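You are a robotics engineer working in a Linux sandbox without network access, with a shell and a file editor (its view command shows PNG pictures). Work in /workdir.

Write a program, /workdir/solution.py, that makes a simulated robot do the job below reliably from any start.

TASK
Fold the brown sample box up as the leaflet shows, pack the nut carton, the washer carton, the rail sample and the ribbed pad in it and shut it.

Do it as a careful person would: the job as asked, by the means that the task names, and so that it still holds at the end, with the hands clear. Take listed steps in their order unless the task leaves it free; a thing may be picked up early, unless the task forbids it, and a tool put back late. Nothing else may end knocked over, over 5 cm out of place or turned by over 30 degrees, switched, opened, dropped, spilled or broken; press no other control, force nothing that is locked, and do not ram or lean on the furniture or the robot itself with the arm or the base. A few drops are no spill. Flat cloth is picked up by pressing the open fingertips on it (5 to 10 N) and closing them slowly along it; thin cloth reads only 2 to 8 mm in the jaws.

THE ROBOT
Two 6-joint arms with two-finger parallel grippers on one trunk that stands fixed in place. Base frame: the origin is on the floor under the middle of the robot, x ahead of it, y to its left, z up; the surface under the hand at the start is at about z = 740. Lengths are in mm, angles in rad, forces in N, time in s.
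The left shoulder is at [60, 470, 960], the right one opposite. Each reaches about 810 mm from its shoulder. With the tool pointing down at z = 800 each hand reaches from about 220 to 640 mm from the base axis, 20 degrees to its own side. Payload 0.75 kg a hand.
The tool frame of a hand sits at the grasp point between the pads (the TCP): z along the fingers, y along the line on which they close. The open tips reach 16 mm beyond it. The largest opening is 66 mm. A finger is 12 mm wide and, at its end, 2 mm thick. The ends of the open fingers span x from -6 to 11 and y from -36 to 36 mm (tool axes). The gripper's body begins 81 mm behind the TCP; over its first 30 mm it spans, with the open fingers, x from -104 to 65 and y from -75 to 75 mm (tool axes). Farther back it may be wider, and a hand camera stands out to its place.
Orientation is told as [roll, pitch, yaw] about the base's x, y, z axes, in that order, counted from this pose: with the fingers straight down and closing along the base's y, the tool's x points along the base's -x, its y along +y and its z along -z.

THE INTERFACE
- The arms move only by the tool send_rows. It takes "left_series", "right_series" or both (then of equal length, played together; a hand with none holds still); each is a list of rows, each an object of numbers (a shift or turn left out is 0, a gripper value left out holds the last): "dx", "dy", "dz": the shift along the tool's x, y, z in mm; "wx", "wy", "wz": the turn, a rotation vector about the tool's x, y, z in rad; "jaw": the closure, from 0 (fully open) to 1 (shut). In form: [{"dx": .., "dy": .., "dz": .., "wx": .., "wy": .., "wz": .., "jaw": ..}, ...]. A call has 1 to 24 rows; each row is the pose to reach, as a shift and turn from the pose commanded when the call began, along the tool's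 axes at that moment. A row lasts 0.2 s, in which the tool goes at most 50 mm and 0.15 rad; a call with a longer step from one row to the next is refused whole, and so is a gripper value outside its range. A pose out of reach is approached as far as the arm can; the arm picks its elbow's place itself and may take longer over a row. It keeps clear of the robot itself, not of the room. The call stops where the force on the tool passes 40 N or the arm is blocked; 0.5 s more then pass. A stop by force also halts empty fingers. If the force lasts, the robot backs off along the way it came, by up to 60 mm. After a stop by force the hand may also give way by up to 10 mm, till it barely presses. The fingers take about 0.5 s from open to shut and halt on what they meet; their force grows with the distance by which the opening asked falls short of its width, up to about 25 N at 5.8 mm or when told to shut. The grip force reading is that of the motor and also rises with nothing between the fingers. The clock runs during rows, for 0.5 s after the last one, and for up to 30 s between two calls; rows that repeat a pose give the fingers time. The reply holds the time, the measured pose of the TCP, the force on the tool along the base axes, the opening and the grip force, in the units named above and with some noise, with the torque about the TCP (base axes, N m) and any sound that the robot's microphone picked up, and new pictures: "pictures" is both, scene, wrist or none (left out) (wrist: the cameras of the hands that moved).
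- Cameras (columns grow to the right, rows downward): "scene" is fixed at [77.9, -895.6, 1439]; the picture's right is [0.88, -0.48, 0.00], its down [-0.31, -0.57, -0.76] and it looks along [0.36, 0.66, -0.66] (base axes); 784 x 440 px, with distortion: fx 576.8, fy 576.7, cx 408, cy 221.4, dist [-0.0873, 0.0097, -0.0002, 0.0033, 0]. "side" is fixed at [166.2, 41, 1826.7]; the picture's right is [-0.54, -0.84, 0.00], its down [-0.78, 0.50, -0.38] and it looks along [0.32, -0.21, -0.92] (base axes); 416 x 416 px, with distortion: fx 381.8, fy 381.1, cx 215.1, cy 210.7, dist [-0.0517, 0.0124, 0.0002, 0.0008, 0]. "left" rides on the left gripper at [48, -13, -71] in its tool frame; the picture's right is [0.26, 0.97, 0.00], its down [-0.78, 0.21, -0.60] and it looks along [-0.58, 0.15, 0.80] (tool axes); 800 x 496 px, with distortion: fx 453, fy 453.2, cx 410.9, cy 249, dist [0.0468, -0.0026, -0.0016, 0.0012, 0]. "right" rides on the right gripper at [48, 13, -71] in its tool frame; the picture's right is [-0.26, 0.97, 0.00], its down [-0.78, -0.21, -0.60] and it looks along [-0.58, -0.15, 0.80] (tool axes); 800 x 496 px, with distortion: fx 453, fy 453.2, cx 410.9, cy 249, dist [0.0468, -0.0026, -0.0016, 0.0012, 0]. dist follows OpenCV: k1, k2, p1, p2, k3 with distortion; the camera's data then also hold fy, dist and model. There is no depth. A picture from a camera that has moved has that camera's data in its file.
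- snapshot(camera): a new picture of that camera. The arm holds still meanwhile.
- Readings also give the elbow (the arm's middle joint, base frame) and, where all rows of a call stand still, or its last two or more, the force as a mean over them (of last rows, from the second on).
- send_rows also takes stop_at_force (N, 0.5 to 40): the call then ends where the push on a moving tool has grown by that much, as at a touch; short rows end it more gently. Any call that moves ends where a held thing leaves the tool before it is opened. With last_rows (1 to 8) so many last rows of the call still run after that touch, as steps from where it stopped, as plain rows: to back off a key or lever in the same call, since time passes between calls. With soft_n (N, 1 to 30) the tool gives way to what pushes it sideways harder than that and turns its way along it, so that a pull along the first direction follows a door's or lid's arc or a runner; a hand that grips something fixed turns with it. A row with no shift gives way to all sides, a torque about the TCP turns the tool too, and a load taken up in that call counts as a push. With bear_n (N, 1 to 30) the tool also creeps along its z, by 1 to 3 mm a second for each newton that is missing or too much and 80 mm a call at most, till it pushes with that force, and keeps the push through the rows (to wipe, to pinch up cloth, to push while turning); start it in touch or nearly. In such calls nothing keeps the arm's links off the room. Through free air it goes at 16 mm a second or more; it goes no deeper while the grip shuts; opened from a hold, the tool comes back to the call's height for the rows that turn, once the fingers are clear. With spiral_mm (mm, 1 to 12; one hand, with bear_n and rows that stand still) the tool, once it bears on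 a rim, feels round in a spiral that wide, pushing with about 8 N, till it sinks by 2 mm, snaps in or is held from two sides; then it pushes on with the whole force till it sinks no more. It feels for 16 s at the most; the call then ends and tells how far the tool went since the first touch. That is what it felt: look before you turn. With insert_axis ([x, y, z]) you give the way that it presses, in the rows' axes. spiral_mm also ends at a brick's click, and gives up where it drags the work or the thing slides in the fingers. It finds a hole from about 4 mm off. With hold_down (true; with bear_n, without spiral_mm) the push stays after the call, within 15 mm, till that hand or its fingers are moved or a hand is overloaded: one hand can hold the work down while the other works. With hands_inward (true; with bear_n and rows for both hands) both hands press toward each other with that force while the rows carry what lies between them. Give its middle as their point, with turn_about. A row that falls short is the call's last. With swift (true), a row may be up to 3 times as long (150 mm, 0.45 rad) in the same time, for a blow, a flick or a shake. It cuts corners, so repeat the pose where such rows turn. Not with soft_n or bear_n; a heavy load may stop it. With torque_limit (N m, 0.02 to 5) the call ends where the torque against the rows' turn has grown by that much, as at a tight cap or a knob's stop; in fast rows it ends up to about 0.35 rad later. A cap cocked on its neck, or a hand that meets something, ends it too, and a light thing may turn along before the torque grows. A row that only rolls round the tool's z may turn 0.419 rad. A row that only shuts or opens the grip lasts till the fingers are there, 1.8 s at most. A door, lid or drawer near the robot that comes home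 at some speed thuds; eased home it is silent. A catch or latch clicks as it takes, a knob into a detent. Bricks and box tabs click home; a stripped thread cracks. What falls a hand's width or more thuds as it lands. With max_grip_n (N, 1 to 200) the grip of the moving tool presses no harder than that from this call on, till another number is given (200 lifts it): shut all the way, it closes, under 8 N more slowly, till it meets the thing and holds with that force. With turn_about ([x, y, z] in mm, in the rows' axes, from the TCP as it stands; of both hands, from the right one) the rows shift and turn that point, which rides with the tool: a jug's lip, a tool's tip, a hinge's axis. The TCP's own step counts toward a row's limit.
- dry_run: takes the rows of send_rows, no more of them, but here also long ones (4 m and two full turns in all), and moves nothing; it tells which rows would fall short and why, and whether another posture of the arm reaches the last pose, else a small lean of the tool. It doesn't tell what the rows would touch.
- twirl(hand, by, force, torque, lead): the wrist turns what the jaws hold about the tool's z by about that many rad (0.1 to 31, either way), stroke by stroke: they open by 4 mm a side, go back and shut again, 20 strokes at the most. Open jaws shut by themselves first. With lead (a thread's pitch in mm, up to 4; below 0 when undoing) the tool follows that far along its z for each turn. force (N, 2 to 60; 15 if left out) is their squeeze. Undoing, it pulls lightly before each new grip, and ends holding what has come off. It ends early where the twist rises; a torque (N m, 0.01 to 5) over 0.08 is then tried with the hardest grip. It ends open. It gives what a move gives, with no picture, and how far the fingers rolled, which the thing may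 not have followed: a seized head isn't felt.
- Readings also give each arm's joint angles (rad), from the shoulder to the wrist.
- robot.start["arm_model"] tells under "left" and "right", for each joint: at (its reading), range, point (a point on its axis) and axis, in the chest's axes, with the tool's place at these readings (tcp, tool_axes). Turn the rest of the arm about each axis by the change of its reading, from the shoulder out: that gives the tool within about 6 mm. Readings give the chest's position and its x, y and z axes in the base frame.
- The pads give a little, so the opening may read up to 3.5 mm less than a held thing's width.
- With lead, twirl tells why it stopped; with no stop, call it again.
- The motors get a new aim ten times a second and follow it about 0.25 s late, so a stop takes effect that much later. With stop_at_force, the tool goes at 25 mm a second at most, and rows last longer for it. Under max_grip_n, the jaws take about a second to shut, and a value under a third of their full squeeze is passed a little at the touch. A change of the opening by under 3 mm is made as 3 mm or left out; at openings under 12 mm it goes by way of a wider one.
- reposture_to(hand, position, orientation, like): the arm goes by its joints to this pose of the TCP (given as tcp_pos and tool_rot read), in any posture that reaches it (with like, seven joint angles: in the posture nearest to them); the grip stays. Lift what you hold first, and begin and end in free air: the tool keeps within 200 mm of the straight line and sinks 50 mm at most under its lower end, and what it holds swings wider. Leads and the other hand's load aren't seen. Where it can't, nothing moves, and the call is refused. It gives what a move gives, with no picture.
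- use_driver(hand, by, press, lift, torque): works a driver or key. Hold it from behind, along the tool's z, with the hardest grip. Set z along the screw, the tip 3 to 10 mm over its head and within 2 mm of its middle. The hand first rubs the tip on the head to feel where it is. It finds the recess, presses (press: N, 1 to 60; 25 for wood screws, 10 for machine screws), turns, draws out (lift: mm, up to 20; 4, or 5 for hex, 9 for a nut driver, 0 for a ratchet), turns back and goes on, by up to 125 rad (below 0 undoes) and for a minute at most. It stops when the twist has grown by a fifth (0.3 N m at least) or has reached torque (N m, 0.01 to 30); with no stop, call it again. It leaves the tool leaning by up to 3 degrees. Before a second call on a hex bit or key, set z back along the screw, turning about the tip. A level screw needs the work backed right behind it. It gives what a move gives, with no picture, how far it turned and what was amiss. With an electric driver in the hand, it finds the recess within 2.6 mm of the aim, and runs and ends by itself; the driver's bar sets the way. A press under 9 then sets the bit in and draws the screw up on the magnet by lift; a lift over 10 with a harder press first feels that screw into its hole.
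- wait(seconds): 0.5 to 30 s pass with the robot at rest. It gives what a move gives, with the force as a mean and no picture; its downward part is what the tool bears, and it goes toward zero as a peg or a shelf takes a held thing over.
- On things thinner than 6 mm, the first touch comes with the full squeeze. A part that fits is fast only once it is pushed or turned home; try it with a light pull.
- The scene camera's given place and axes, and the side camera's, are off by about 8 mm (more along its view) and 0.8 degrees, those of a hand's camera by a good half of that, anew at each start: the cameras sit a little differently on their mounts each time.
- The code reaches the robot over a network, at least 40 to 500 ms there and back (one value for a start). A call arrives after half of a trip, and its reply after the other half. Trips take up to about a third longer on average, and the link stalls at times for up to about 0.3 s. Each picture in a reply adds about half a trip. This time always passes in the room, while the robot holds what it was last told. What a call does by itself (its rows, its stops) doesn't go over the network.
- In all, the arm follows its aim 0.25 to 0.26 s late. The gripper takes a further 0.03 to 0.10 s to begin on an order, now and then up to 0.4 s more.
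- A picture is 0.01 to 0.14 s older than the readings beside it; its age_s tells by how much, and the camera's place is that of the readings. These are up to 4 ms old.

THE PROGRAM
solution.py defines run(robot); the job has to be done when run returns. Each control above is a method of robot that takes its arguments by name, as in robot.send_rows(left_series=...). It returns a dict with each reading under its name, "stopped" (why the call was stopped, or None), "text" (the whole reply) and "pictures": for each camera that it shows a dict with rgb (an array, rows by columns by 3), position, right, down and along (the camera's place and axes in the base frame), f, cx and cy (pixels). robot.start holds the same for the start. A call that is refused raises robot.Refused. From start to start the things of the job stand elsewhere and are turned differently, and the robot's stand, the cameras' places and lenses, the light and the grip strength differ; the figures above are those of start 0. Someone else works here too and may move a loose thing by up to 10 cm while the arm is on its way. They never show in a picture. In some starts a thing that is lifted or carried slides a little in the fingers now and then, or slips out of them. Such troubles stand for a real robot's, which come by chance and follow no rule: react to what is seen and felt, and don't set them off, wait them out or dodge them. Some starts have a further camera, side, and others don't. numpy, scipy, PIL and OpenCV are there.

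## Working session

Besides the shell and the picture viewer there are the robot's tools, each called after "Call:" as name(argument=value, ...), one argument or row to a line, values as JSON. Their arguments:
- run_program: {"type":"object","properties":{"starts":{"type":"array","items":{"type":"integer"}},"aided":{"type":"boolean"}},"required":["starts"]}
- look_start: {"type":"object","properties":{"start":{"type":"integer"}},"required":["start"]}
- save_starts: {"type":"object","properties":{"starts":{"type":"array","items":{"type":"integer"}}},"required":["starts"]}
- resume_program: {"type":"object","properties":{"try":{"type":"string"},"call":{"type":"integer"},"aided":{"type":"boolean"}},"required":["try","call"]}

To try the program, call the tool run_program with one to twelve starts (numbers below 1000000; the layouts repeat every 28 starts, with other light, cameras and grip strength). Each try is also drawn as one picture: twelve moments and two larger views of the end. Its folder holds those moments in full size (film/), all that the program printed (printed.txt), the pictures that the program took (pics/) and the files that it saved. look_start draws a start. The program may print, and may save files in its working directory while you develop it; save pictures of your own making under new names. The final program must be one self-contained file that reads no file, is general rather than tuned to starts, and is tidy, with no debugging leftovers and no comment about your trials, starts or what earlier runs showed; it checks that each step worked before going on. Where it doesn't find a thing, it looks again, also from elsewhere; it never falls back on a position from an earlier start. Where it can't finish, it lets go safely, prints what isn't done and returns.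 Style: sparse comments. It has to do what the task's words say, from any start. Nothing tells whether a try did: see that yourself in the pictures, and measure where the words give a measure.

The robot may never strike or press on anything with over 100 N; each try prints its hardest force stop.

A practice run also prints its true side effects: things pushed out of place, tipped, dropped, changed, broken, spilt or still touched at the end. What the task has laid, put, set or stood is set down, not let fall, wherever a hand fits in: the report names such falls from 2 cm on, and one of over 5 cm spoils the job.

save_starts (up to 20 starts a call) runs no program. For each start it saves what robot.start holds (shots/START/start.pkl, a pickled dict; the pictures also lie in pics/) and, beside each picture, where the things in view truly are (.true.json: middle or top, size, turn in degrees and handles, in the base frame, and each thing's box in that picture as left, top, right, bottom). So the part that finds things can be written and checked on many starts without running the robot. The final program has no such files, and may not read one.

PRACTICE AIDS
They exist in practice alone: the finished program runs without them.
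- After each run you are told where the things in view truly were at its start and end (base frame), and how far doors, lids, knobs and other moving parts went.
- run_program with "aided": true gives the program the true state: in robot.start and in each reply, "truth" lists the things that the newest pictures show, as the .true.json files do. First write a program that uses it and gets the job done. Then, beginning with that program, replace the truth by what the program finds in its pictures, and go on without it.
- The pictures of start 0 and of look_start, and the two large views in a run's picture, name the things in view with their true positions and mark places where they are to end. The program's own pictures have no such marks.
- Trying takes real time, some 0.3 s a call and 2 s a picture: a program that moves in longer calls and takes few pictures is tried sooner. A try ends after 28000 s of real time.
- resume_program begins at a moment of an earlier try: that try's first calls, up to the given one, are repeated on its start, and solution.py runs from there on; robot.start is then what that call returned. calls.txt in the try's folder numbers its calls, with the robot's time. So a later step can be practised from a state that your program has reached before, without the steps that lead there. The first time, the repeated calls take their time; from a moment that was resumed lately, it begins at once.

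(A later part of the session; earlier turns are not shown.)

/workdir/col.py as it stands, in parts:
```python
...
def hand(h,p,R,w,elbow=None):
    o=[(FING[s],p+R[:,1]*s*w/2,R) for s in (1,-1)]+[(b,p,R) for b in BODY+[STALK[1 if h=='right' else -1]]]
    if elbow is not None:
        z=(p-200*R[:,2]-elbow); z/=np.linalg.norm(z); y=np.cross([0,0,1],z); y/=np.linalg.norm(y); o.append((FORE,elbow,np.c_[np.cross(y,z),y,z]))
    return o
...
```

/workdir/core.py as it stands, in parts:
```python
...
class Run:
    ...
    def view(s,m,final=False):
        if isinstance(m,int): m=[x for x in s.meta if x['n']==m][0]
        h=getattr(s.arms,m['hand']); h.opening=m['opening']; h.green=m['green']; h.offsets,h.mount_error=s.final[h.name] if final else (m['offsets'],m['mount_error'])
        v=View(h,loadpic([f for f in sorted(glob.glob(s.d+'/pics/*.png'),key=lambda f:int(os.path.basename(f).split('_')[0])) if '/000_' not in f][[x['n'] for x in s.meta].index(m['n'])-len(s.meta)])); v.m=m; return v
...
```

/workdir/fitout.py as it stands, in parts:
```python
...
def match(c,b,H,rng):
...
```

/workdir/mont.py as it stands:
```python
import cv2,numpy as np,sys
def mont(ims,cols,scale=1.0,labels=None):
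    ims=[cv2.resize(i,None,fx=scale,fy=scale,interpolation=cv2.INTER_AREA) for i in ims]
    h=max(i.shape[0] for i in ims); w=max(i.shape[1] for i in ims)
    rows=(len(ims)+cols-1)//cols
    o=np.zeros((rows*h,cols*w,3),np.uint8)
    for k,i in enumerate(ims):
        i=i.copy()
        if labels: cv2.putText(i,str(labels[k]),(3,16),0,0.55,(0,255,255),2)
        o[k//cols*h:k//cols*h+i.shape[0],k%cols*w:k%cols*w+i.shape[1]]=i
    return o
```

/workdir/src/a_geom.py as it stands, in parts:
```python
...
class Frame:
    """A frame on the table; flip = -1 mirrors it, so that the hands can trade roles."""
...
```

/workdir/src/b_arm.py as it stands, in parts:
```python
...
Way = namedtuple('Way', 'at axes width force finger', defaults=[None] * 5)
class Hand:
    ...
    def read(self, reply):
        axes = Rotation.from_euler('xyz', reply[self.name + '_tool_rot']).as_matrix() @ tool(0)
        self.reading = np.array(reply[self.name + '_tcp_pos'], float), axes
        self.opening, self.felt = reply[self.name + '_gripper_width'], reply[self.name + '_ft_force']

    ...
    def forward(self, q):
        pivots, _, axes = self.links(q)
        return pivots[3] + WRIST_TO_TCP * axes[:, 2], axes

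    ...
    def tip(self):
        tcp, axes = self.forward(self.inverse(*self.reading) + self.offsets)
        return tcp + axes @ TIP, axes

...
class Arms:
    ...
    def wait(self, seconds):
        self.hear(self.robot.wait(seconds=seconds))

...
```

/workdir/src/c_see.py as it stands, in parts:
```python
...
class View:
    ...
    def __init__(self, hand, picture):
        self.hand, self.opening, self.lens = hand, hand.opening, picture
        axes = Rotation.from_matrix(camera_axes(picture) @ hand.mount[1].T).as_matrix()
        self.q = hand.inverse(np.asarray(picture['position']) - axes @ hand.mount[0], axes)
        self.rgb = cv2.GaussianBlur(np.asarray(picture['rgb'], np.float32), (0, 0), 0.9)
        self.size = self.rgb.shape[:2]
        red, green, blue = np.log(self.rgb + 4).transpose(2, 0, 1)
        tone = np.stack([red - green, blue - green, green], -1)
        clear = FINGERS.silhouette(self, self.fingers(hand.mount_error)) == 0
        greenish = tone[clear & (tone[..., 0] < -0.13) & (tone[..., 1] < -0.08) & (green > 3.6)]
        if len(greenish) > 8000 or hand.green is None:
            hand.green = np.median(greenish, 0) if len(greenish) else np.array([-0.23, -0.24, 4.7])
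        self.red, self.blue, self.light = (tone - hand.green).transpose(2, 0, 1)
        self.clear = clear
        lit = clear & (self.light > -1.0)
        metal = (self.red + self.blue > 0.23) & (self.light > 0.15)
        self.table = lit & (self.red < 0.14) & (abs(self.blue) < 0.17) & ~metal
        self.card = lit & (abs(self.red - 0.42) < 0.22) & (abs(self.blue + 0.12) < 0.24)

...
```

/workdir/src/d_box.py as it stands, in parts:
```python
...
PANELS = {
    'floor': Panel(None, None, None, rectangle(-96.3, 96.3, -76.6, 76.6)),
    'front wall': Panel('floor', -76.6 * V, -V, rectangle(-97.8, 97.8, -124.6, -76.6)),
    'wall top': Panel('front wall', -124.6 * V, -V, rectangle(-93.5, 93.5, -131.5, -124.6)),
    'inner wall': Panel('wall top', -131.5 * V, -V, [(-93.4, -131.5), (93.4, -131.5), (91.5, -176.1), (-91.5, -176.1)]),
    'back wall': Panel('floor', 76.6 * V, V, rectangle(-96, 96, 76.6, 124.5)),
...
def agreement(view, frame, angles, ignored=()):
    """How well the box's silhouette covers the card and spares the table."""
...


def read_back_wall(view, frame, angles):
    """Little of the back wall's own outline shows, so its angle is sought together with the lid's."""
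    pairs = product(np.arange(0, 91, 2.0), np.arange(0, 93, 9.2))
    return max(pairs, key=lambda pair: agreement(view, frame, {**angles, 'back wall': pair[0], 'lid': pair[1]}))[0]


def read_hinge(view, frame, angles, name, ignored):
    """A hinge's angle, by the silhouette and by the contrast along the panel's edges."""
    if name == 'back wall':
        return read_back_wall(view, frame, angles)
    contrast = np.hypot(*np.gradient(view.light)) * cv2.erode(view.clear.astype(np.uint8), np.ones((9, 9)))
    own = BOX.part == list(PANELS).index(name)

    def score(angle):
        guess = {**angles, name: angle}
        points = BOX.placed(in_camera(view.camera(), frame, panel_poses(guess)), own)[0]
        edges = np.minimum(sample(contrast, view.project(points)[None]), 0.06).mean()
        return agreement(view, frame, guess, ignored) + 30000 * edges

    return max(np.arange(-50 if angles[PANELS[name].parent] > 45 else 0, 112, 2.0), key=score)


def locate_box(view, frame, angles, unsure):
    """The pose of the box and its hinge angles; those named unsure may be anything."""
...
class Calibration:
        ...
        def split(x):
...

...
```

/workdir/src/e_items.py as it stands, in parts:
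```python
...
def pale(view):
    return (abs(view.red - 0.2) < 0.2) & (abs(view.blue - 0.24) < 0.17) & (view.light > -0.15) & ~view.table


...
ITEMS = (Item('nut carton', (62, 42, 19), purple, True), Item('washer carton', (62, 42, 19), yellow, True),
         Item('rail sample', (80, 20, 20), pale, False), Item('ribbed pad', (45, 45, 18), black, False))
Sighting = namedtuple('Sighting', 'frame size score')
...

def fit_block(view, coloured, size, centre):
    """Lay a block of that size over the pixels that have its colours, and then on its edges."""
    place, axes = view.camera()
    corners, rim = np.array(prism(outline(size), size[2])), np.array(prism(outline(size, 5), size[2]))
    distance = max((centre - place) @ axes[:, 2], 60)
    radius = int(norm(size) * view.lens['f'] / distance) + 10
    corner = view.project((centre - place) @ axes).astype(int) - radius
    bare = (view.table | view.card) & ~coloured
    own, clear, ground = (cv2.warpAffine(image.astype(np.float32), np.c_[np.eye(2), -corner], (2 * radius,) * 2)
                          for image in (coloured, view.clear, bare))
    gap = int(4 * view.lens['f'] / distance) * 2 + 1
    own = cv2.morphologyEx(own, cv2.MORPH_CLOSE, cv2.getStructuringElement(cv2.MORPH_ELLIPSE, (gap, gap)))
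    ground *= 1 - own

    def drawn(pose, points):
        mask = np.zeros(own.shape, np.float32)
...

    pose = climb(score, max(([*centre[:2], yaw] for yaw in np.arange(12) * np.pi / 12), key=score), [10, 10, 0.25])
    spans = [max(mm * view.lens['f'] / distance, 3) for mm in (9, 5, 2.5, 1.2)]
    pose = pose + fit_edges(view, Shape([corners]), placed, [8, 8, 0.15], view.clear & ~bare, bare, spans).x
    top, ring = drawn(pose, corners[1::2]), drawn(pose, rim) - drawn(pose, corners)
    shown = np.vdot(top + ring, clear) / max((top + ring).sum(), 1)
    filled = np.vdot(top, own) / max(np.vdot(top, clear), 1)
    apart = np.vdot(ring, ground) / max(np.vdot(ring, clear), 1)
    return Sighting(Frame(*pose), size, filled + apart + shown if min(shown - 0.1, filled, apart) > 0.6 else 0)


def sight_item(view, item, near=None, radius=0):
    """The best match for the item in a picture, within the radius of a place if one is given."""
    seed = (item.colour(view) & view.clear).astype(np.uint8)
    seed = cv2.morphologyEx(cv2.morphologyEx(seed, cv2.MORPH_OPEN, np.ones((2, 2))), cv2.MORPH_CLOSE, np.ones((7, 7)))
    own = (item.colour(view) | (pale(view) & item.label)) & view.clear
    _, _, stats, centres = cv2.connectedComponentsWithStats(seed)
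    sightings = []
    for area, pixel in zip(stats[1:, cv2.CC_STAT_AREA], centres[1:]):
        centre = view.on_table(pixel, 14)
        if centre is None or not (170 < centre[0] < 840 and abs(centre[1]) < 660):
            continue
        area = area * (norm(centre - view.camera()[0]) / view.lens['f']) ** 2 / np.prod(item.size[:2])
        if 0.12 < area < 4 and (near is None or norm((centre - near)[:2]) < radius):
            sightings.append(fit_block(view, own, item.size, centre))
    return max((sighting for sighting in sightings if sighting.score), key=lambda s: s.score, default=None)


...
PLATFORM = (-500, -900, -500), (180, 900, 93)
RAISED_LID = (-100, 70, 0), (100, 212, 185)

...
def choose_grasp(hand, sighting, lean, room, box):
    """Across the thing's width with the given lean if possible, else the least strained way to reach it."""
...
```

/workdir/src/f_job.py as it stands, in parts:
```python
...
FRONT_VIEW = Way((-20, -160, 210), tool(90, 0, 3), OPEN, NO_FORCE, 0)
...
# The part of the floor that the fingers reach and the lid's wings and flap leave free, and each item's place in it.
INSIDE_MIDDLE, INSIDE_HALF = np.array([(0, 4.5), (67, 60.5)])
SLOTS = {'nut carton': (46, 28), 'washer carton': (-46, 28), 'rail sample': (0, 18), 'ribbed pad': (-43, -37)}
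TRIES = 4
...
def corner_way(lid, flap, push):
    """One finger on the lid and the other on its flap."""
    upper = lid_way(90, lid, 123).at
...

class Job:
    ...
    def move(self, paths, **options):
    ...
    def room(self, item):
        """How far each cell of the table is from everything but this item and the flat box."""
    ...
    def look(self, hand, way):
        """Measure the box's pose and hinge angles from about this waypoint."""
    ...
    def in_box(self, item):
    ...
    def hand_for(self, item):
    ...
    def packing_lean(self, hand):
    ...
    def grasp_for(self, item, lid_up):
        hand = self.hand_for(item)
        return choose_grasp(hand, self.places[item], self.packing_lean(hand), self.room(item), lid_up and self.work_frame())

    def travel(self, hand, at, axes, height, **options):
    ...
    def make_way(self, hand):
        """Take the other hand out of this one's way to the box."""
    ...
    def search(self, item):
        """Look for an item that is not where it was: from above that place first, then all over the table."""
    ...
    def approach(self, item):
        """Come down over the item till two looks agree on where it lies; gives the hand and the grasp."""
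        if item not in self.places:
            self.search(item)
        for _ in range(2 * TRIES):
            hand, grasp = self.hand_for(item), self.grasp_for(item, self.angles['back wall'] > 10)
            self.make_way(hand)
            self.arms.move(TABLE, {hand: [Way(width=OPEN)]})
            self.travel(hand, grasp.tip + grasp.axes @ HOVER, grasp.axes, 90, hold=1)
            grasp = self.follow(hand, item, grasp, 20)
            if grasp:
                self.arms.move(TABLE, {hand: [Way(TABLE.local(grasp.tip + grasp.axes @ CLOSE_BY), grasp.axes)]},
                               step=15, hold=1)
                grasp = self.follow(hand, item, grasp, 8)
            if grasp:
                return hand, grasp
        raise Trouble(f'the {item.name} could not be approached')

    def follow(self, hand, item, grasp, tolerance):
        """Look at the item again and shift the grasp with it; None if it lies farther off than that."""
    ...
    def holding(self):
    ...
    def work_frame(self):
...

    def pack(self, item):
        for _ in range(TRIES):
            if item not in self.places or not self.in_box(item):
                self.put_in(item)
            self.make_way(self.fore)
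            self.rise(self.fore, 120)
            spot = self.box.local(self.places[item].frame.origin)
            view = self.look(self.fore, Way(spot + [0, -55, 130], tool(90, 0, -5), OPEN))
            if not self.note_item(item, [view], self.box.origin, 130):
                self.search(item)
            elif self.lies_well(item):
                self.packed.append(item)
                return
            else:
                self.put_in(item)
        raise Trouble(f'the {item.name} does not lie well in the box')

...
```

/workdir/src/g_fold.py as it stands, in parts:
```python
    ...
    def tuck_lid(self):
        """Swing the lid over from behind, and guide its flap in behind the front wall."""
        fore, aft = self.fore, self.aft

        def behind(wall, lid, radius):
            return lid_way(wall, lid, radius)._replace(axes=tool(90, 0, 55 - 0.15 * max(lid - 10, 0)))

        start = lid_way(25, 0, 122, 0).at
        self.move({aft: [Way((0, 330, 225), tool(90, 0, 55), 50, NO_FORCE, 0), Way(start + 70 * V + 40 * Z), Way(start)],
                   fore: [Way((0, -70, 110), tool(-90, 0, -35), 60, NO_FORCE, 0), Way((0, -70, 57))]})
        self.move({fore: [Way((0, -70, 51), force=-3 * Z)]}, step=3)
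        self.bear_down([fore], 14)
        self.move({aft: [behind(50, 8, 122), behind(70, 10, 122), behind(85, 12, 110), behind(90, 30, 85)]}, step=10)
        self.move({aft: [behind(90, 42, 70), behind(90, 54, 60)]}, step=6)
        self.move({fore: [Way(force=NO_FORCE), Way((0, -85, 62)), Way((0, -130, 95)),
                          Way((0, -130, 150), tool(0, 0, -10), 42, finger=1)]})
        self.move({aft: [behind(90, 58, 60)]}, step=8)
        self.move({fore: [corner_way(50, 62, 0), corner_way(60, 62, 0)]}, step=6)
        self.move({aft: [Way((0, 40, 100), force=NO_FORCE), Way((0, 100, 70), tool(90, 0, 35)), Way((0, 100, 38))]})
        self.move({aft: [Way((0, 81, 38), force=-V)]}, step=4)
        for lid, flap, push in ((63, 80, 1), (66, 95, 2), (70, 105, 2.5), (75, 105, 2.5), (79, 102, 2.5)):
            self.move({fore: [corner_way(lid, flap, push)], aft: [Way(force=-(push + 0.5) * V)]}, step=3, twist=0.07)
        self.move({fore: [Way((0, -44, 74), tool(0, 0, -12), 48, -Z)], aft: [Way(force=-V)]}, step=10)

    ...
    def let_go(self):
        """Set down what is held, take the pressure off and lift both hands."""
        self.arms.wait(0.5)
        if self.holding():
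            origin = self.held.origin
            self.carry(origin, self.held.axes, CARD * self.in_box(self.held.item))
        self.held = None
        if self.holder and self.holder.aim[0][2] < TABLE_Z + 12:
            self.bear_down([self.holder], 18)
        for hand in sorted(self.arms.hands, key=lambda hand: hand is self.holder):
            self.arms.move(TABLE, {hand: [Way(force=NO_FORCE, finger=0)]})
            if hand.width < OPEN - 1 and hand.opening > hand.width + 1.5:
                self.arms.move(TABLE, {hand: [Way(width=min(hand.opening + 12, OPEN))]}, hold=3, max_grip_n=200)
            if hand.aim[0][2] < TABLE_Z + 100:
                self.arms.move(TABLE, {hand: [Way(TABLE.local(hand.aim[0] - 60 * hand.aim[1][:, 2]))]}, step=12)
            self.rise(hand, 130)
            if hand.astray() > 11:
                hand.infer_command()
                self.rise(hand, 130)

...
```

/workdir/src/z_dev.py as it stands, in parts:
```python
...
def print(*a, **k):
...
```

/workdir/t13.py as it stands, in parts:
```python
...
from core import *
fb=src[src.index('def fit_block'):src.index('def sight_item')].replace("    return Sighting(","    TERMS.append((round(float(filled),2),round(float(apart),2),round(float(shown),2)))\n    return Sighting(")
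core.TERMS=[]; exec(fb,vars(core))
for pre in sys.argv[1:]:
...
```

```bash
cd /workdir; cat lk.sh sh.sh fk_all.sh; cat resume.py; cat mv.py; df -h /workdir | tail -1; nproc
```

```text
# lk.sh run: one line per step with the looks
for d in $(ls -d /workdir/runs/$1*); do echo "== $(basename $d)"; grep "^STEP\|^LOOK\|^PRINT\|STOP\|^   !\|^SEE.*False\| grip:\|drag:" $d/out.txt | sed 's/^LOOK \([0-9]*\) \[[^]]*\] [-0-9.]* */L\1:/; s/^STEP \([0-9]*\) .*/\nS\1/; s/^#[0-9]* grip:.*/g/; s/^#[0-9]* drag:.*/d/; s/front ear/fe/g; s/back ear/be/g; s/front wall/fw/g; s/back wall/bw/g; s/wall top/top/g; s/inner wall/in/g; s/^   ! //; s/ (the readings.*//; s/sound: //' | cut -c1-90 | tr '\n' ' ' | sed 's/ S\([0-9]\)/\nS\1/g; s/g g g g/G/g; s/d d d d d/D/g; s/  */ /g' | cut -c1-${2:-420}; echo; done
# sh.sh run from to: compact log
d=$(ls -d /workdir/runs/$1* | tail -1); sed -n "${2:-1},${3:-60}p" $d/out.txt | sed 's/ | [lr] .*//; s/ t=[0-9.]*//; s/      truth/   T/; s/ (the readings.*//; s/\. \+/ /g; s/\.\]/]/; s/\[ \+/[/g' | cut -c1-${4:-140}
mkdir -p /tmp/fk; for st in "$@"; do echo $st; done | xargs -P 8 -I{} sh -c 'mkdir -p /tmp/fk/{}; FKDIR=/tmp/fk/{} python3 /workdir/fake2.py {} c > /tmp/fk/{}/log 2>&1'
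# resume.py run call [file with experiment]: builds solution.py that starts from the saved state
import sys,pickle,glob,base64,zlib,os
d=sorted(glob.glob('/workdir/runs/'+sys.argv[1]+'*'))[-1]; n=int(sys.argv[2]); S=pickle.load(open(d+'/log.pkl','rb'))['states'][n]; S['n']=n
os.system('sh /workdir/build.sh')
body=open(sys.argv[3]).read() if os.path.exists(sys.argv[3]) else 'def experiment(job, spy):\n    watch(job, spy); '+sys.argv[3]+'\n'
open('/workdir/solution.py','a').write('STATE = %r\n'%base64.b64encode(zlib.compress(pickle.dumps(S))).decode()+body); print(d,n)
# item movements by the truth, with the caller at that time
import sys,glob,re,numpy as np
for pre in sys.argv[1:]:
  for d in sorted(glob.glob('/workdir/runs/'+pre+'*')):
    L=open(d+'/out.txt').read().split('\n'); last={}; o=[]
    for i,l in enumerate(L):
        if 'truth' in l:
            nx=next((re.match(r'#(\d+) (\w+)',x) for x in L[i:] if x.startswith('#')),None)
            for m in re.finditer(r'(nut|washer|rail|ribbed|box|leaflet) \[(.*?)\] (-?\d+)/(\S+?)(,|$)',l):
                p=np.array(m[2].split(','),float); a=int(m[3])
                if m[1] in last and nx:
                    dp=np.linalg.norm(p-last[m[1]][0]); da=abs((a-last[m[1]][1]+90)%180-90)
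                    own=nx[2] in ('travel','set_down','grip') and m[1]!='box' or nx[2]=='drag' and m[1]=='box'
                    if (dp>7 or da>5) and not own or m[4] not in('0','None') and float(m[4])>12: o.append(f"#{nx[1]} {nx[2]} {m[1]} {dp:.0f}mm {da}deg tilt{m[4]} z{p[2]:.0f}")
                last[m[1]]=p,a
    print(d[-8:],' | '.join(o)[:700])
/dev/vda        252G  3.9G   78G   5% /
2
```

```bash
cd /workdir; cat core.py; time python3 t13.py 060_start117 | cut -c1-150
```

```text
import glob,json,pickle,sys,time,os
exec(''.join(open(f).read() for f in sorted(glob.glob('/workdir/src/[a-y]_*.py'))))
from mont import mont
np.set_printoptions(precision=2,suppress=True,linewidth=200)
def loadpic(path):
    c=json.load(open(path[:-4]+'.json')); c['rgb']=cv2.imread(path)[:,:,::-1].copy(); return c
class Dummy:
    def __init__(s,st): s.start=pickle.load(open(f'/workdir/shots/{st}/start.pkl','rb'))
def classes(v):
    im=v.rgb[...,::-1].astype(np.uint8).copy(); o=im.copy()
    o[v.table]=(0,160,0); o[v.card]=(0,120,220); o[~v.clear]=o[~v.clear]//2+np.array([90,0,0],np.uint8)
    return o[::-1,::-1]
class Run:
    def __init__(s,pre):
        s.d=sorted(glob.glob(f'/workdir/runs/{pre}*'))[-1]; s.st=int(s.d.split('start')[1]); D=pickle.load(open(s.d+'/log.pkl','rb')); s.log,s.meta,s.final=D['log'],D['views'],D['final']
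        s.arms=Arms(Dummy(s.st if os.path.exists(f'/workdir/shots/{s.st}') else 0))
    def view(s,m,final=False):
        if isinstance(m,int): m=[x for x in s.meta if x['n']==m][0]
        h=getattr(s.arms,m['hand']); h.opening=m['opening']; h.green=m['green']; h.offsets,h.mount_error=s.final[h.name] if final else (m['offsets'],m['mount_error'])
        v=View(h,loadpic([f for f in sorted(glob.glob(s.d+'/pics/*.png'),key=lambda f:int(os.path.basename(f).split('_')[0])) if '/000_' not in f][[x['n'] for x in s.meta].index(m['n'])-len(s.meta)])); v.m=m; return v
def bgr(v,g=.8): return (255*(np.asarray(v.lens['rgb'])[::-1,::-1,::-1]/255)**g).astype(np.uint8)
060 23 nut  follow [1. 3.] 1 [(0.99, 0.96, 1.0)]
060 25 nut  follow [1. 4.] 1 [(0.97, 0.98, 1.0)]
060 37 nut  follow [1. 4.] 1 [(0.99, 0.97, 1.0)]
060 39 nut  follow [0. 4.] 1 [(0.97, 0.98, 1.0)]
060 44 wash follow [-0.  2.] 1 [(0.93, 0.96, 1.0)]
060 46 wash follow [-1.  3.] 1 [(0.97, 0.76, 1.0)]
060 58 wash follow [-0.  3.] 2 [(0.83, 0.95, 1.0)]
060 60 wash follow [-1.  4.] 2 [(0.98, 0.65, 1.0)]
060 307 nut  follow [-0.  2.] 1 [(0.99, 0.95, 1.0)]
060 309 nut  follow [-1.  3.] 1 [(0.98, 0.98, 1.0)]
060 328 wash follow [-0.  2.] 1 [(0.91, 0.94, 1.0)]
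060 330 wash follow None None [(1.0, 0.57, 1.0)]
060 332 wash search [0. 2.] 1 [(0.99, 0.86, 1.0)]
060 335 wash follow [0. 2.] 1 [(0.9, 0.94, 1.0)]
060 337 wash follow None None [(1.0, 0.58, 1.0)]
060 339 wash search [0. 2.] 1 [(0.99, 0.87, 1.0)]
060 342 wash follow [-0.  2.] 2 [(0.8, 0.94, 1.0)]
060 344 wash follow None None [(1.0, 0.5, 1.0)]
060 346 wash search [1. 2.] 1 [(0.99, 0.87, 1.0)]
060 349 wash follow [-0.  2.] 1 [(0.89, 0.94, 1.0)]
060 351 wash follow None None [(1.0, 0.57, 1.0)]
060 353 wash search [1. 2.] 1 [(0.99, 0.87, 1.0)]
060 356 wash follow [0. 2.] 1 [(0.91, 0.94, 1.0)]
060 358 wash follow None None [(1.0, 0.54, 1.0)]
060 360 wash search [1. 2.] 1 [(0.99, 0.86, 1.0)]
060 363 wash follow [0. 2.] 1 [(0.82, 0.94, 1.0)]
060 365 wash follow [-1. -2.] -8 [(0.97, 0.62, 1.0)]
060 382 rail follow [8. 4.] 1 [(0.82, 1.0, 0.95)]
060 384 rail follow [7. 4.] 2 [(0.85, 0.99, 1.0)]
060 399 ribb follow [7. 5.] 1 [(0.89, 1.0, 1.0)]
060 401 ribb follow [7. 5.] 1 [(0.88, 1.0, 1.0)]
real	0m3.727s
user	0m3.696s
sys	0m0.165s
```

```bash
cd /workdir; mkdir -p /tmp/cmp; cat > t22.py <<'EOF'
# item fits over many runs: summary
import re
src=''.join(open(f).read() for f in sorted(__import__('glob').glob('/workdir/src/[a-y]_*.py')))
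import core
from core import *
fb=src[src.index('def fit_block'):src.index('def sight_item')].replace("    return Sighting(","    TERMS.append((round(float(filled),2),round(float(apart),2),round(float(shown),2)))\n    return Sighting(")
core.TERMS=[]; exec(fb,vars(core))
out={}
for pre in sys.argv[2:]:
  for d in sorted(glob.glob('/workdir/runs/'+pre+'*')):
    r=Run(d.split('/')[-1])
    for m in r.meta:
        if m['by'].split(':')[0] not in ('follow','search'): continue
        v=r.view(m); tip=v.hand.forward(v.q)[0]
        it=min(ITEMS,key=lambda i:norm(np.array(m['things'].get(i.name,{'centre':[0,0]})['centre'][:2])-tip[:2]-60*v.hand.forward(v.q)[1][:2,2])); T=m['things'][it.name]
        core.TERMS.clear(); s=sight_item(v,it,np.array([*T['centre'][:2],740.]),60)
        out[d[-12:],m['n']]=(it.name[:4],s and s.frame.pose,max(core.TERMS,key=sum,default=None))
pickle.dump(out,open(sys.argv[1],'wb'))
for name in ('nut ','wash','rail','ribb'):
    o=[(k,v) for k,v in out.items() if v[0]==name]; T=np.array([v[2] for k,v in o if v[2]])
    print(name,len(o),'none',[k for k,v in o if v[1] is None],'min',np.sort(T,0)[:4,:2].T.tolist())
EOF
time python3 t22.py /tmp/cmp/a.pkl 056 057 060
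```

```text
nut  79 none [('060_start112', 324)] min [[0.92, 0.94, 0.96, 0.96], [0.76, 0.76, 0.77, 0.78]]
wash 94 none [('060_start117', 330), ('060_start117', 337), ('060_start117', 344), ('060_start117', 351), ('060_start117', 358)] min [[0.8, 0.82, 0.83, 0.86], [0.5, 0.54, 0.57, 0.57]]
rail 45 none [] min [[0.71, 0.74, 0.74, 0.75], [0.95, 0.96, 0.96, 0.97]]
ribb 34 none [('060_start137', 336), ('060_start137', 338)] min [[0.84, 0.85, 0.86, 0.88], [0.9, 0.92, 0.94, 0.94]]
real	0m21.386s
user	0m20.944s
sys	0m0.608s
```

```bash
cd /workdir; python3 - <<'EOF'
import re
p='src/c_see.py'; s=open(p).read()
s=s.replace("""        self.card = lit & (abs(self.red - 0.42)""","""        self.sheen = clear & (abs(self.red + self.blue - 0.2) < 0.12) & (self.red < 0.16) & (abs(self.light - 0.27) < 0.18)
        self.card = lit & (abs(self.red - 0.42)""")
open(p,'w').write(s)
p='src/e_items.py'; s=open(p).read()
s=s.replace("(view.light > -0.15) & ~view.table\n","(view.light > -0.15) & ~view.table & ~view.sheen\n")
s=s.replace("bare = (view.table | view.card) & ~coloured","bare = (view.table | view.sheen | view.card) & ~coloured")
open(p,'w').write(s)
EOF
time python3 t22.py /tmp/cmp/b.pkl 056 057 060; python3 - <<'EOF'
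import pickle,numpy as np
a,b=[pickle.load(open(f'/tmp/cmp/{x}.pkl','rb')) for x in 'ab']
for k in a:
    if a[k][1] is not None and b[k][1] is not None:
        d=a[k][1]-b[k][1]; d[2]=np.degrees((d[2]+np.pi/4)%(np.pi/2)-np.pi/4)
        if abs(d).max()>1: print(k,a[k][0],d.round(1),a[k][2],b[k][2])
EOF
```

```text
nut  79 none [('060_start112', 324)] min [[0.92, 0.93, 0.94, 0.94], [0.81, 0.83, 0.83, 0.84]]
wash 94 none [] min [[0.8, 0.81, 0.82, 0.86], [0.85, 0.86, 0.86, 0.86]]
rail 45 none [] min [[0.7, 0.72, 0.73, 0.73], [0.96, 0.96, 0.97, 0.97]]
ribb 34 none [('060_start137', 336), ('060_start137', 338)] min [[0.84, 0.85, 0.86, 0.88], [0.9, 0.92, 0.94, 0.94]]
('057_start112', 40) nut  [ 0.5 -0.8  1.2] (0.98, 0.77, 1.0) (0.93, 0.93, 1.0)
('057_start113', 47) rail [-2.5 -0.5 -4.4] (0.98, 0.99, 1.0) (0.88, 0.99, 1.0)
('060_start116', 26) wash [ 1.4 -0.7 -0.1] (0.95, 0.87, 1.0) (0.94, 0.91, 1.0)
('060_start117', 365) wash [ -0.3  -6.5 -14.5] (0.97, 0.62, 1.0) (0.87, 0.89, 1.0)
real	0m19.091s
user	0m19.389s
sys	0m0.336s
```

```bash
cd /workdir; python3 t13.py 057_start113 | grep rail; python3 t19.py 057_start113:47 057_start113:49 060_start117:365 >/dev/null
```

```text
057 45 rail follow [-8.  2.] 5 [(0.9, 0.98, 1.0)]
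057 47 rail follow [-8.  1.] 5 [(0.88, 0.99, 1.0)]
057 59 rail follow [-6.  1.] -2 [(0.94, 0.98, 1.0)]
057 61 rail follow [-7.  1.] -2 [(0.86, 0.99, 1.0)]
057 353 rail follow [-7. -2.] -2 [(0.85, 0.98, 1.0)]
057 355 rail follow [-7. -2.] -2 [(0.87, 0.99, 1.0)]Traceback (most recent call last):
  File "/workdir/t19.py", line 4, in <module>
    r,n=a.split(':'); R=Run(r); v=R.view(int(n)); im=bgr(v).copy(); m=np.zeros_like(im)
                                  ~~~~~~^^^^^^^^
  File "/workdir/core.py", line 18, in view
    if isinstance(m,int): m=[x for x in s.meta if x['n']==m][0]
                            ~~~~~~~~~~~~~~~~~~~~~~~~~~~~~~~~^^^
IndexError: list index out of range
```

View /workdir/v/m.png

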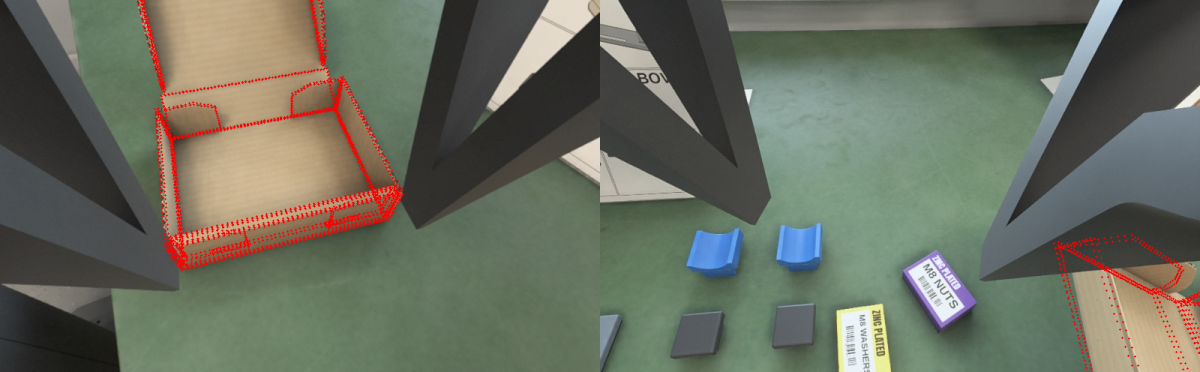

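```bash
cd /workdir; python3 t19.py 057_start113:45 057_start113:47 060_start117:365 >/dev/null
```

```text
(no output)
```

View /workdir/v/m.png

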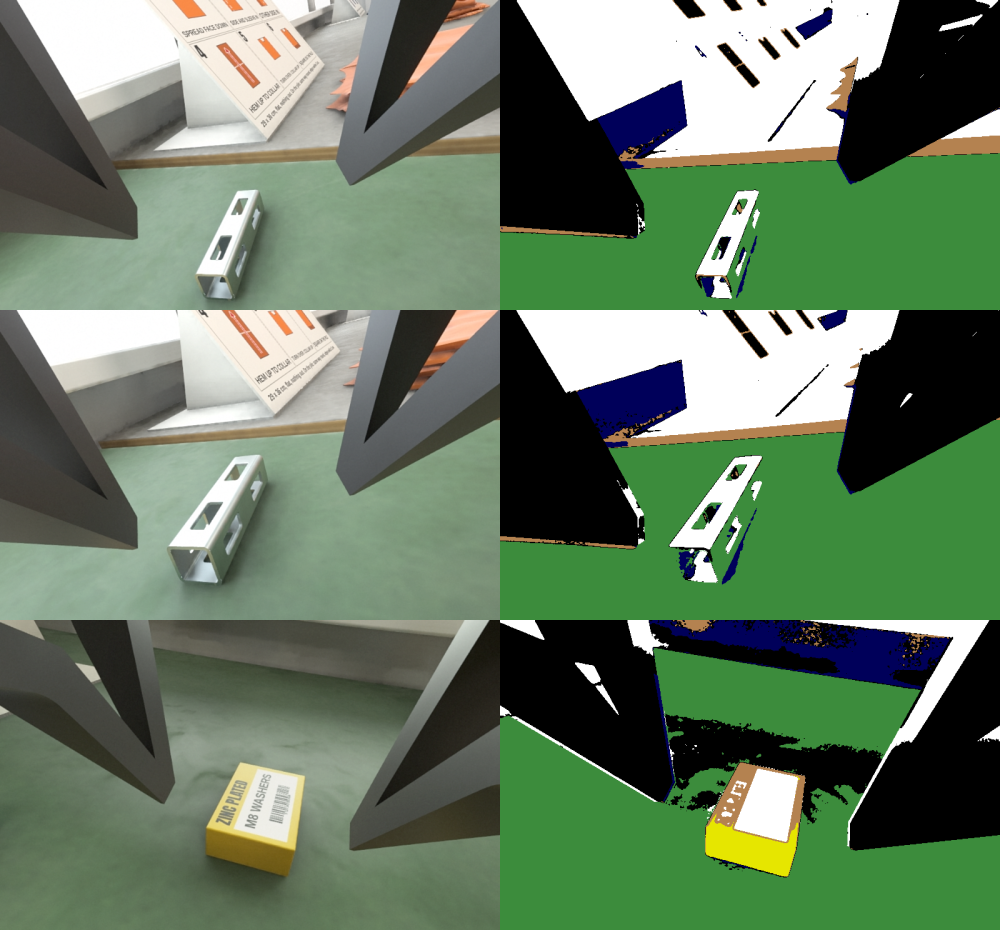

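```bash
cd /workdir; python3 mv.py 057_start130 057_start112 060_start112; grep -n "set_down" runs/057_start130/out.txt | sed -n '1,400p' | awk -F'lag' '{print $1, $2}' | tail -32 | cut -c1-120
```

```text
start130 #95 lift box 7mm 2deg tilt0 z741 | #286 set_down nut 45mm 2deg tilt14 z787 | #287 set_down nut 22mm 1deg tilt20 z765 | #288 set_down nut 5mm 0deg tilt18 z763
start112 #147 lift box 9mm 4deg tilt0 z741 | #155 lift box 12mm 5deg tilt0 z741 | #293 lift box 13mm 6deg tilt0 z742 | #302 lift box 16mm 7deg tilt0 z742 | #311 lift box 21mm 7deg tilt0 z742 | #318 lift box 16mm 9deg tilt0 z742 | #320 lift box 8mm 0deg tilt0 z742 | #327 lift box 16mm 7deg tilt0 z742 | #336 lift box 12mm 6deg tilt0 z742 | #338 lift box 9mm 0deg tilt0 z742 | #345 lift box 11mm 5deg tilt0 z742 | #354 lift box 12mm 5deg tilt0 z742 | #365 let_go box 11mm 2deg tilt0 z742 | #378 lift box 33mm 5deg tilt1 z743
start112 #323 approach box 11mm 3deg tilt0 z741 | #323 approach nut 51mm 0deg tilt0 z749 | #338 set_down nut 42mm 4deg tilt14 z790 | #339 set_down nut 22mm 1deg tilt29 z768 | #340 set_down nut 4mm 0deg tilt26 z767 | #355 travel nut 43mm 2deg tilt31 z829 | #356 set_down nut 53mm 0deg tilt31 z776 | #357 set_down nut 9mm 0deg tilt31 z767 | #433 tuck_lid box 11mm 2deg tilt0 z741 | #433 tuck_lid nut 11mm 2deg tilt0 z752 | #433 tuck_lid washer 8mm 2deg tilt0 z752 | #433 tuck_lid rail 11mm 2deg tilt0 z753 | #433 tuck_lid ribbed 10mm 2deg tilt0 z752 | #435 tuck_lid box 8mm 2deg tilt0 z741 | #435 tuck_lid nut 9mm 2deg tilt0 z752 | #435 tuck_lid washer 7mm 2deg tilt0 z752 | #435 tuck_lid rail 8mm 2deg tilt0 z7
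29:#30 set_down:1073 t=46.6 l [469. 402.  34.]   [-0.7 -1.7 -1.5] w41.2
31:#31 set_down:1075 t=47.9 l [469. 402.  18.]   [ 0.3 -4.7 -0.8] w41.2
33:#32 set_down:1076 t=49.6 l [469. 402.   8.]   [ 0.3 -4.5 -1.2] w41.2
35:#33 set_down:1077 t=51.4 l [469. 402.   8.]   [-0.  -4.6 -1.8] w51.1
36:#34 set_down:1080 t=53.8 l [469. 402.  78.]   [-1.8 -3.8 -1.5] w51.1
360:#286 set_down:1073 t=693.7 l [465. -22.  39.]   [-0.6 -2.2  5.4] w41.4
362:#287 set_down:1075 t=695.0 l [465. -22.  23.]   [-2.4  0.3 -2.2] w41.2
364:#288 set_down:1076 t=696.7 l [465. -22.  13.]   [ 1.2 -3.8  7. ] w41.2
366:#289 set_down:1077 t=698.4 l [465. -22.  13.]   [ 0.4 -1.8  0.4] w51.3
367:#290 set_down:1080 t=700.8 l [465. -22.  83.]   [-1.2 -1.6  1.9] w51.3
389:#306 set_down:1073 t=736.0 l [376. -15.  37.]   [ 1.3  1.  -1.4] w41.2
391:#307 set_down:1075 t=737.4 l [376. -15.  21.]   [ 0.4  0.5 -0.4] w41.2
393:#308 set_down:1076 t=739.0 l [376. -15.  11.]   [ 0.5  0.7 -1.3] w41.2
395:#309 set_down:1077 t=740.8 l [376. -15.  11.]   [-0.4  2.1 -3.9] w51.1
396:#310 set_down:1080 t=743.1 l [376. -15.  81.]   [0.8 0.  1.5] w51.1
416:#324 set_down:1073 t=773.6 r [423. -36.  37.]   [-0.6  1.1  0.4] w19.6
418:#325 set_down:1075 t=774.9 r [423. -36.  21.]   [-1.1  0.6  0.4] w19.6
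420:#326 set_down:1076 t=776.6 r [423. -36.  11.]   [-0.5 -0.9 -2.5] w19.6
422:#327 set_down:1077 t=778.3 r [423. -36.  11.]   [-1.1 -1.7 -5.2] w29.5
423:#328 set_down:1080 t=780.6 r [423. -36.  81.]   [ 0.7 -1.1  1. ] w29.5
442:#341 set_down:1073 t=804.2 r [371. -78.  35.]   [ 0.9  0.1 -0.9] w41.2
444:#342 set_down:1075 t=805.5 r [371. -78.  19.]   [ 1.2  0.3 -0.1] w41.2
446:#343 set_down:1076 t=807.3 r [371. -78.   9.]   [ 0.4 -1.6 -1.6] w41.2
448:#344 set_down:1077 t=809.0 r [371. -78.   9.]   [ 0.4 -1.5 -2.1] w51.1
449:#345 set_down:1080 t=811.3 r [371. -78.  79.]   [ 1.3 -1.6  0.5] w51.1
```

```bash
cd /workdir; python3 - <<'EOF'
p='src/e_items.py'; s=open(p).read()
s=s.replace("RAISED_LID = (-100, 70, 0), (100, 212, 185)","RAISED_LID = (-100, 70, 0), (100, 238, 160)")
open(p,'w').write(s)
p='src/f_job.py'; s=open(p).read()
s=s.replace("np.array([(0, 4.5), (67, 60.5)])","np.array([(0, 3), (67, 59.5)])")
s=s.replace("SLOTS = {'nut carton': (46, 28), 'washer carton': (-46, 28), 'rail sample': (0, 18), 'ribbed pad': (-43, -37)}",
"SLOTS = {'nut carton': (46, 12), 'washer carton': (-46, 27), 'rail sample': (0, 18), 'ribbed pad': (-43, -36)}")
s=s.replace("""        hand = self.hand_for(item)
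        return choose_grasp(hand, self.places[item], self.packing_lean(hand), self.room(item), lid_up and self.work_frame())
""","""        hand, box = self.hand_for(item), lid_up and not self.in_box(item) and self.work_frame()
        return choose_grasp(hand, self.places[item], self.packing_lean(hand), self.room(item), box)
""")
s=s.replace("""        for _ in range(2 * TRIES):
            hand, grasp = self.hand_for(item), self.grasp_for(item, self.angles['back wall'] > 10)""","""        for tries in range(2 * TRIES):
            hand, grasp = self.hand_for(item), self.grasp_for(item, self.angles['back wall'] > 10)""")
s=s.replace("""                grasp = self.follow(hand, item, grasp, 8)
""","""                grasp = self.follow(hand, item, grasp, 8) if tries < TRIES else grasp
""")
s=s.replace("""    def pack(self, item):
        for _ in range(TRIES):
""","""    def pack(self, item):
        if self.unsure:
            self.make_way(self.fore)
            self.look(self.fore, FRONT_VIEW)
        for _ in range(TRIES):
""")
open(p,'w').write(s)
p='src/g_fold.py'; s=open(p).read()
s=s.replace("""        self.move({fore: [corner_way(50, 62, 0), corner_way(60, 62, 0)]}, step=6)
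""","""        self.move({fore: [Way((0, -22, 162))]})
        self.move({fore: [corner_way(50, 62, 0), corner_way(60, 62, 0)]}, step=6)
""")
s=s.replace("""        self.arms.wait(0.5)
        if self.holding():""","""        self.arms.wait(0.5)
        if self.angles['back wall'] > 10:
            self.unsure = ['back wall', 'lid']
        if self.holding():""")
open(p,'w').write(s)
EOF
cat > t23.py <<'EOF'
# replay looks with unsure front wall
from core import *
import re
for pre in sys.argv[2:]:
  for d in sorted(glob.glob('/workdir/runs/'+pre+'*')):
    r=Run(d.split('/')[-1]); o=[]
    for l in open(d+'/out.txt'):
        m=re.match(r'LOOK (\d+)',l)
        if not m or not re.search(sys.argv[1]+r'=\S+\?',l): continue
        M=[x for x in r.meta if x['n']==int(m[1])][0]; v=r.view(M)
        uns=[n for n in PANELS if isinstance(n,str) and re.search(n+r'=\S+\?',l)]
        st=locate_box(v,Frame(*M['box']),M['angles'],uns)
        T={k[17:]:x.get('now') for k,x in M['things'].items()}
        o.append(' '.join(f"{st[1][n]:.0f}/{T.get(n) or 0:.0f}" for n in uns) if st else 'None')
    print(d[-8:],' | '.join(o))
EOF
time python3 t23.py "front wall" 056 057 060
```

```text
start118 0/0 0/-0 | 0/0 11/10 | 62/52 65/57 | 92/90
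start123 0/0 -0/-0 | 0/0 14/12 | 52/52 68/57 | 106/90
start131 0/0 1/-0 | 0/0 15/12 | 51/51 66/57 | 91/90
start132 0/0 0/-0 | 0/0 1/2 | 0/0 7/7 | 0/0 9/8 | 0/0 10/9 | 51/51 67/57 | 90/90
start112 0/0 1/-0 | 0/1 0/-1 | 0/0 22/21 | 52/52 62/57 | 106/90
start113 0/0 1/-0 | 0/0 8/7 | 0/0 14/13 | 50/49 67/57 | 108/90
start114 0/0 1/-0 | 0/0 12/12 | 62/52 64/57 | 91/90
start130 0/0 2/0 | 0/0 18/16 | 49/50 67/57 | 108/90
start137 
start138 0/0 1/-0 | 0/0 17/15 | 109/52 -40/56 | 87/90
start112 0/0 0/-0 | 0/0 4/4 | 0/0 11/10 | 49/49 74/57 | 92/90
start116 0/0 0/-0 | 0/0 1/1 | 0/2 10/5 | 0/5 16/6 | 51/52 70/57 | 106/90
start117 0/0 1/0 | 0/0 17/14 | 52/52 67/57 | 110/90
start119 0/0 -0/-0 | 0/1 19/15 | 59/51 65/57 | 88/90
start120 0/0 2/-0 | 0/0 18/7 | 106/49 -45/56 | 99/90
start137 0/0 0/-0 | 0/1 17/12 | 64/52 62/57 | 89/90
real	0m27.798s
user	0m27.766s
sys	0m0.112s
```

```bash
cd /workdir; python3 - <<'EOF'
p='src/d_box.py'; s=open(p).read()
old=s[s.index('def read_back_wall'):s.index('    contrast = np.hypot')]
new='''def read_wall(view, frame, angles, wall, rest):
    """Little of a wall's own outline shows, so its angle is sought together with that of the panel it carries."""
    pairs = product(np.arange(0, 91, 2.0), np.arange(0, 93, 9.2))
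    return max(pairs, key=lambda pair: agreement(view, frame, {**angles, wall: pair[0], rest: pair[1]}))[0]


def read_hinge(view, frame, angles, name, ignored):
    """A hinge's angle, by the silhouette and by the contrast along the panel's edges."""
    if name in ('front wall', 'back wall') and ignored:
        return read_wall(view, frame, angles, name, ignored[0])
'''
s=s.replace(old,new)
s=s.replace("""    return max(np.arange(-50 if angles[PANELS[name].parent] > 45 else 0, 112, 2.0), key=score)""",
"""    lowest = -50 if angles[PANELS[name].parent] > 45 and name != 'wall top' else 0
    return max(np.arange(lowest, 93 if name == 'front wall' else 112, 2.0), key=score)""")
open(p,'w').write(s)
EOF
time python3 t23.py "front wall" 056 057 060
```

```text
start118 0/0 0/-0 | 1/0 8/10 | 62/52 65/57 | 91/90
start123 -0/0 0/-0 | 8/0 0/12 | 52/52 68/57 | 90/90
start131 1/0 0/-0 | 3/0 9/12 | 51/51 66/57 | 91/90
start132 0/0 0/-0 | 1/0 0/2 | 3/0 0/7 | 0/0 9/8 | 5/0 0/9 | 51/51 67/57 | 90/90
start112 0/0 0/-0 | 0/1 0/-1 | 6/0 12/21 | 52/52 62/57 | 90/90
start113 0/0 0/-0 | 4/0 0/7 | 7/0 0/13 | 50/49 67/57 | 90/90
start114 0/0 1/-0 | 1/0 9/12 | 62/52 64/57 | 90/90
start130 0/0 0/0 | 3/0 12/16 | 49/50 67/57 | 89/90
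start137 
start138 0/0 0/-0 | 9/0 0/15 | 66/52 62/56 | 87/90
start112 0/0 0/-0 | 2/0 0/4 | 5/0 0/10 | 49/49 74/57 | 90/90
start116 0/0 0/-0 | 0/0 1/1 | 0/2 10/5 | 4/5 8/6 | 51/52 70/57 | 90/90
start117 0/0 0/0 | 4/0 9/14 | 52/52 67/57 | 89/90
start119 0/0 -0/-0 | 5/1 12/15 | 59/51 65/57 | 88/90
start120 0/0 0/-0 | 0/0 18/7 | 66/49 62/56 | 90/90
start137 0/0 0/-0 | 3/1 11/12 | 64/52 62/57 | 89/90
real	1m7.796s
user	1m7.201s
sys	0m0.143s
```

```bash
cd /workdir; python3 - <<'EOF'
p='src/d_box.py'; s=open(p).read()
old=s[s.index('def read_wall'):s.index('    contrast = np.hypot')]
o=open('src_bak5/d_box.py').read()
s=s.replace(old,o[o.index('def read_back_wall'):o.index('    contrast = np.hypot')])
open(p,'w').write(s)
EOF
time python3 t23.py "front wall" 056 057 060
```

```text
start118 0/0 0/-0 | 0/0 11/10 | 62/52 65/57 | 91/90
start123 0/0 -0/-0 | 0/0 14/12 | 52/52 68/57 | 90/90
start131 0/0 1/-0 | 0/0 15/12 | 51/51 66/57 | 91/90
start132 0/0 0/-0 | 0/0 1/2 | 0/0 7/7 | 0/0 9/8 | 0/0 10/9 | 51/51 67/57 | 90/90
start112 0/0 1/-0 | 0/1 0/-1 | 0/0 22/21 | 52/52 62/57 | 90/90
start113 0/0 1/-0 | 0/0 8/7 | 0/0 14/13 | 50/49 67/57 | 90/90
start114 0/0 1/-0 | 0/0 12/12 | 62/52 64/57 | 90/90
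start130 0/0 2/0 | 0/0 18/16 | 49/50 67/57 | 89/90
start137 
start138 0/0 1/-0 | 0/0 17/15 | 86/52 74/56 | 87/90
start112 0/0 0/-0 | 0/0 4/4 | 0/0 11/10 | 49/49 74/57 | 90/90
start116 0/0 0/-0 | 0/0 1/1 | 0/2 10/5 | 0/5 16/6 | 51/52 70/57 | 90/90
start117 0/0 1/0 | 0/0 17/14 | 52/52 67/57 | 89/90
start119 0/0 -0/-0 | 0/1 19/15 | 59/51 65/57 | 88/90
start120 0/0 2/-0 | 0/0 18/7 | 86/49 110/56 | 90/90
start137 0/0 0/-0 | 0/1 17/12 | 64/52 62/57 | 89/90
real	0m26.640s
user	0m26.568s
sys	0m0.143s
```

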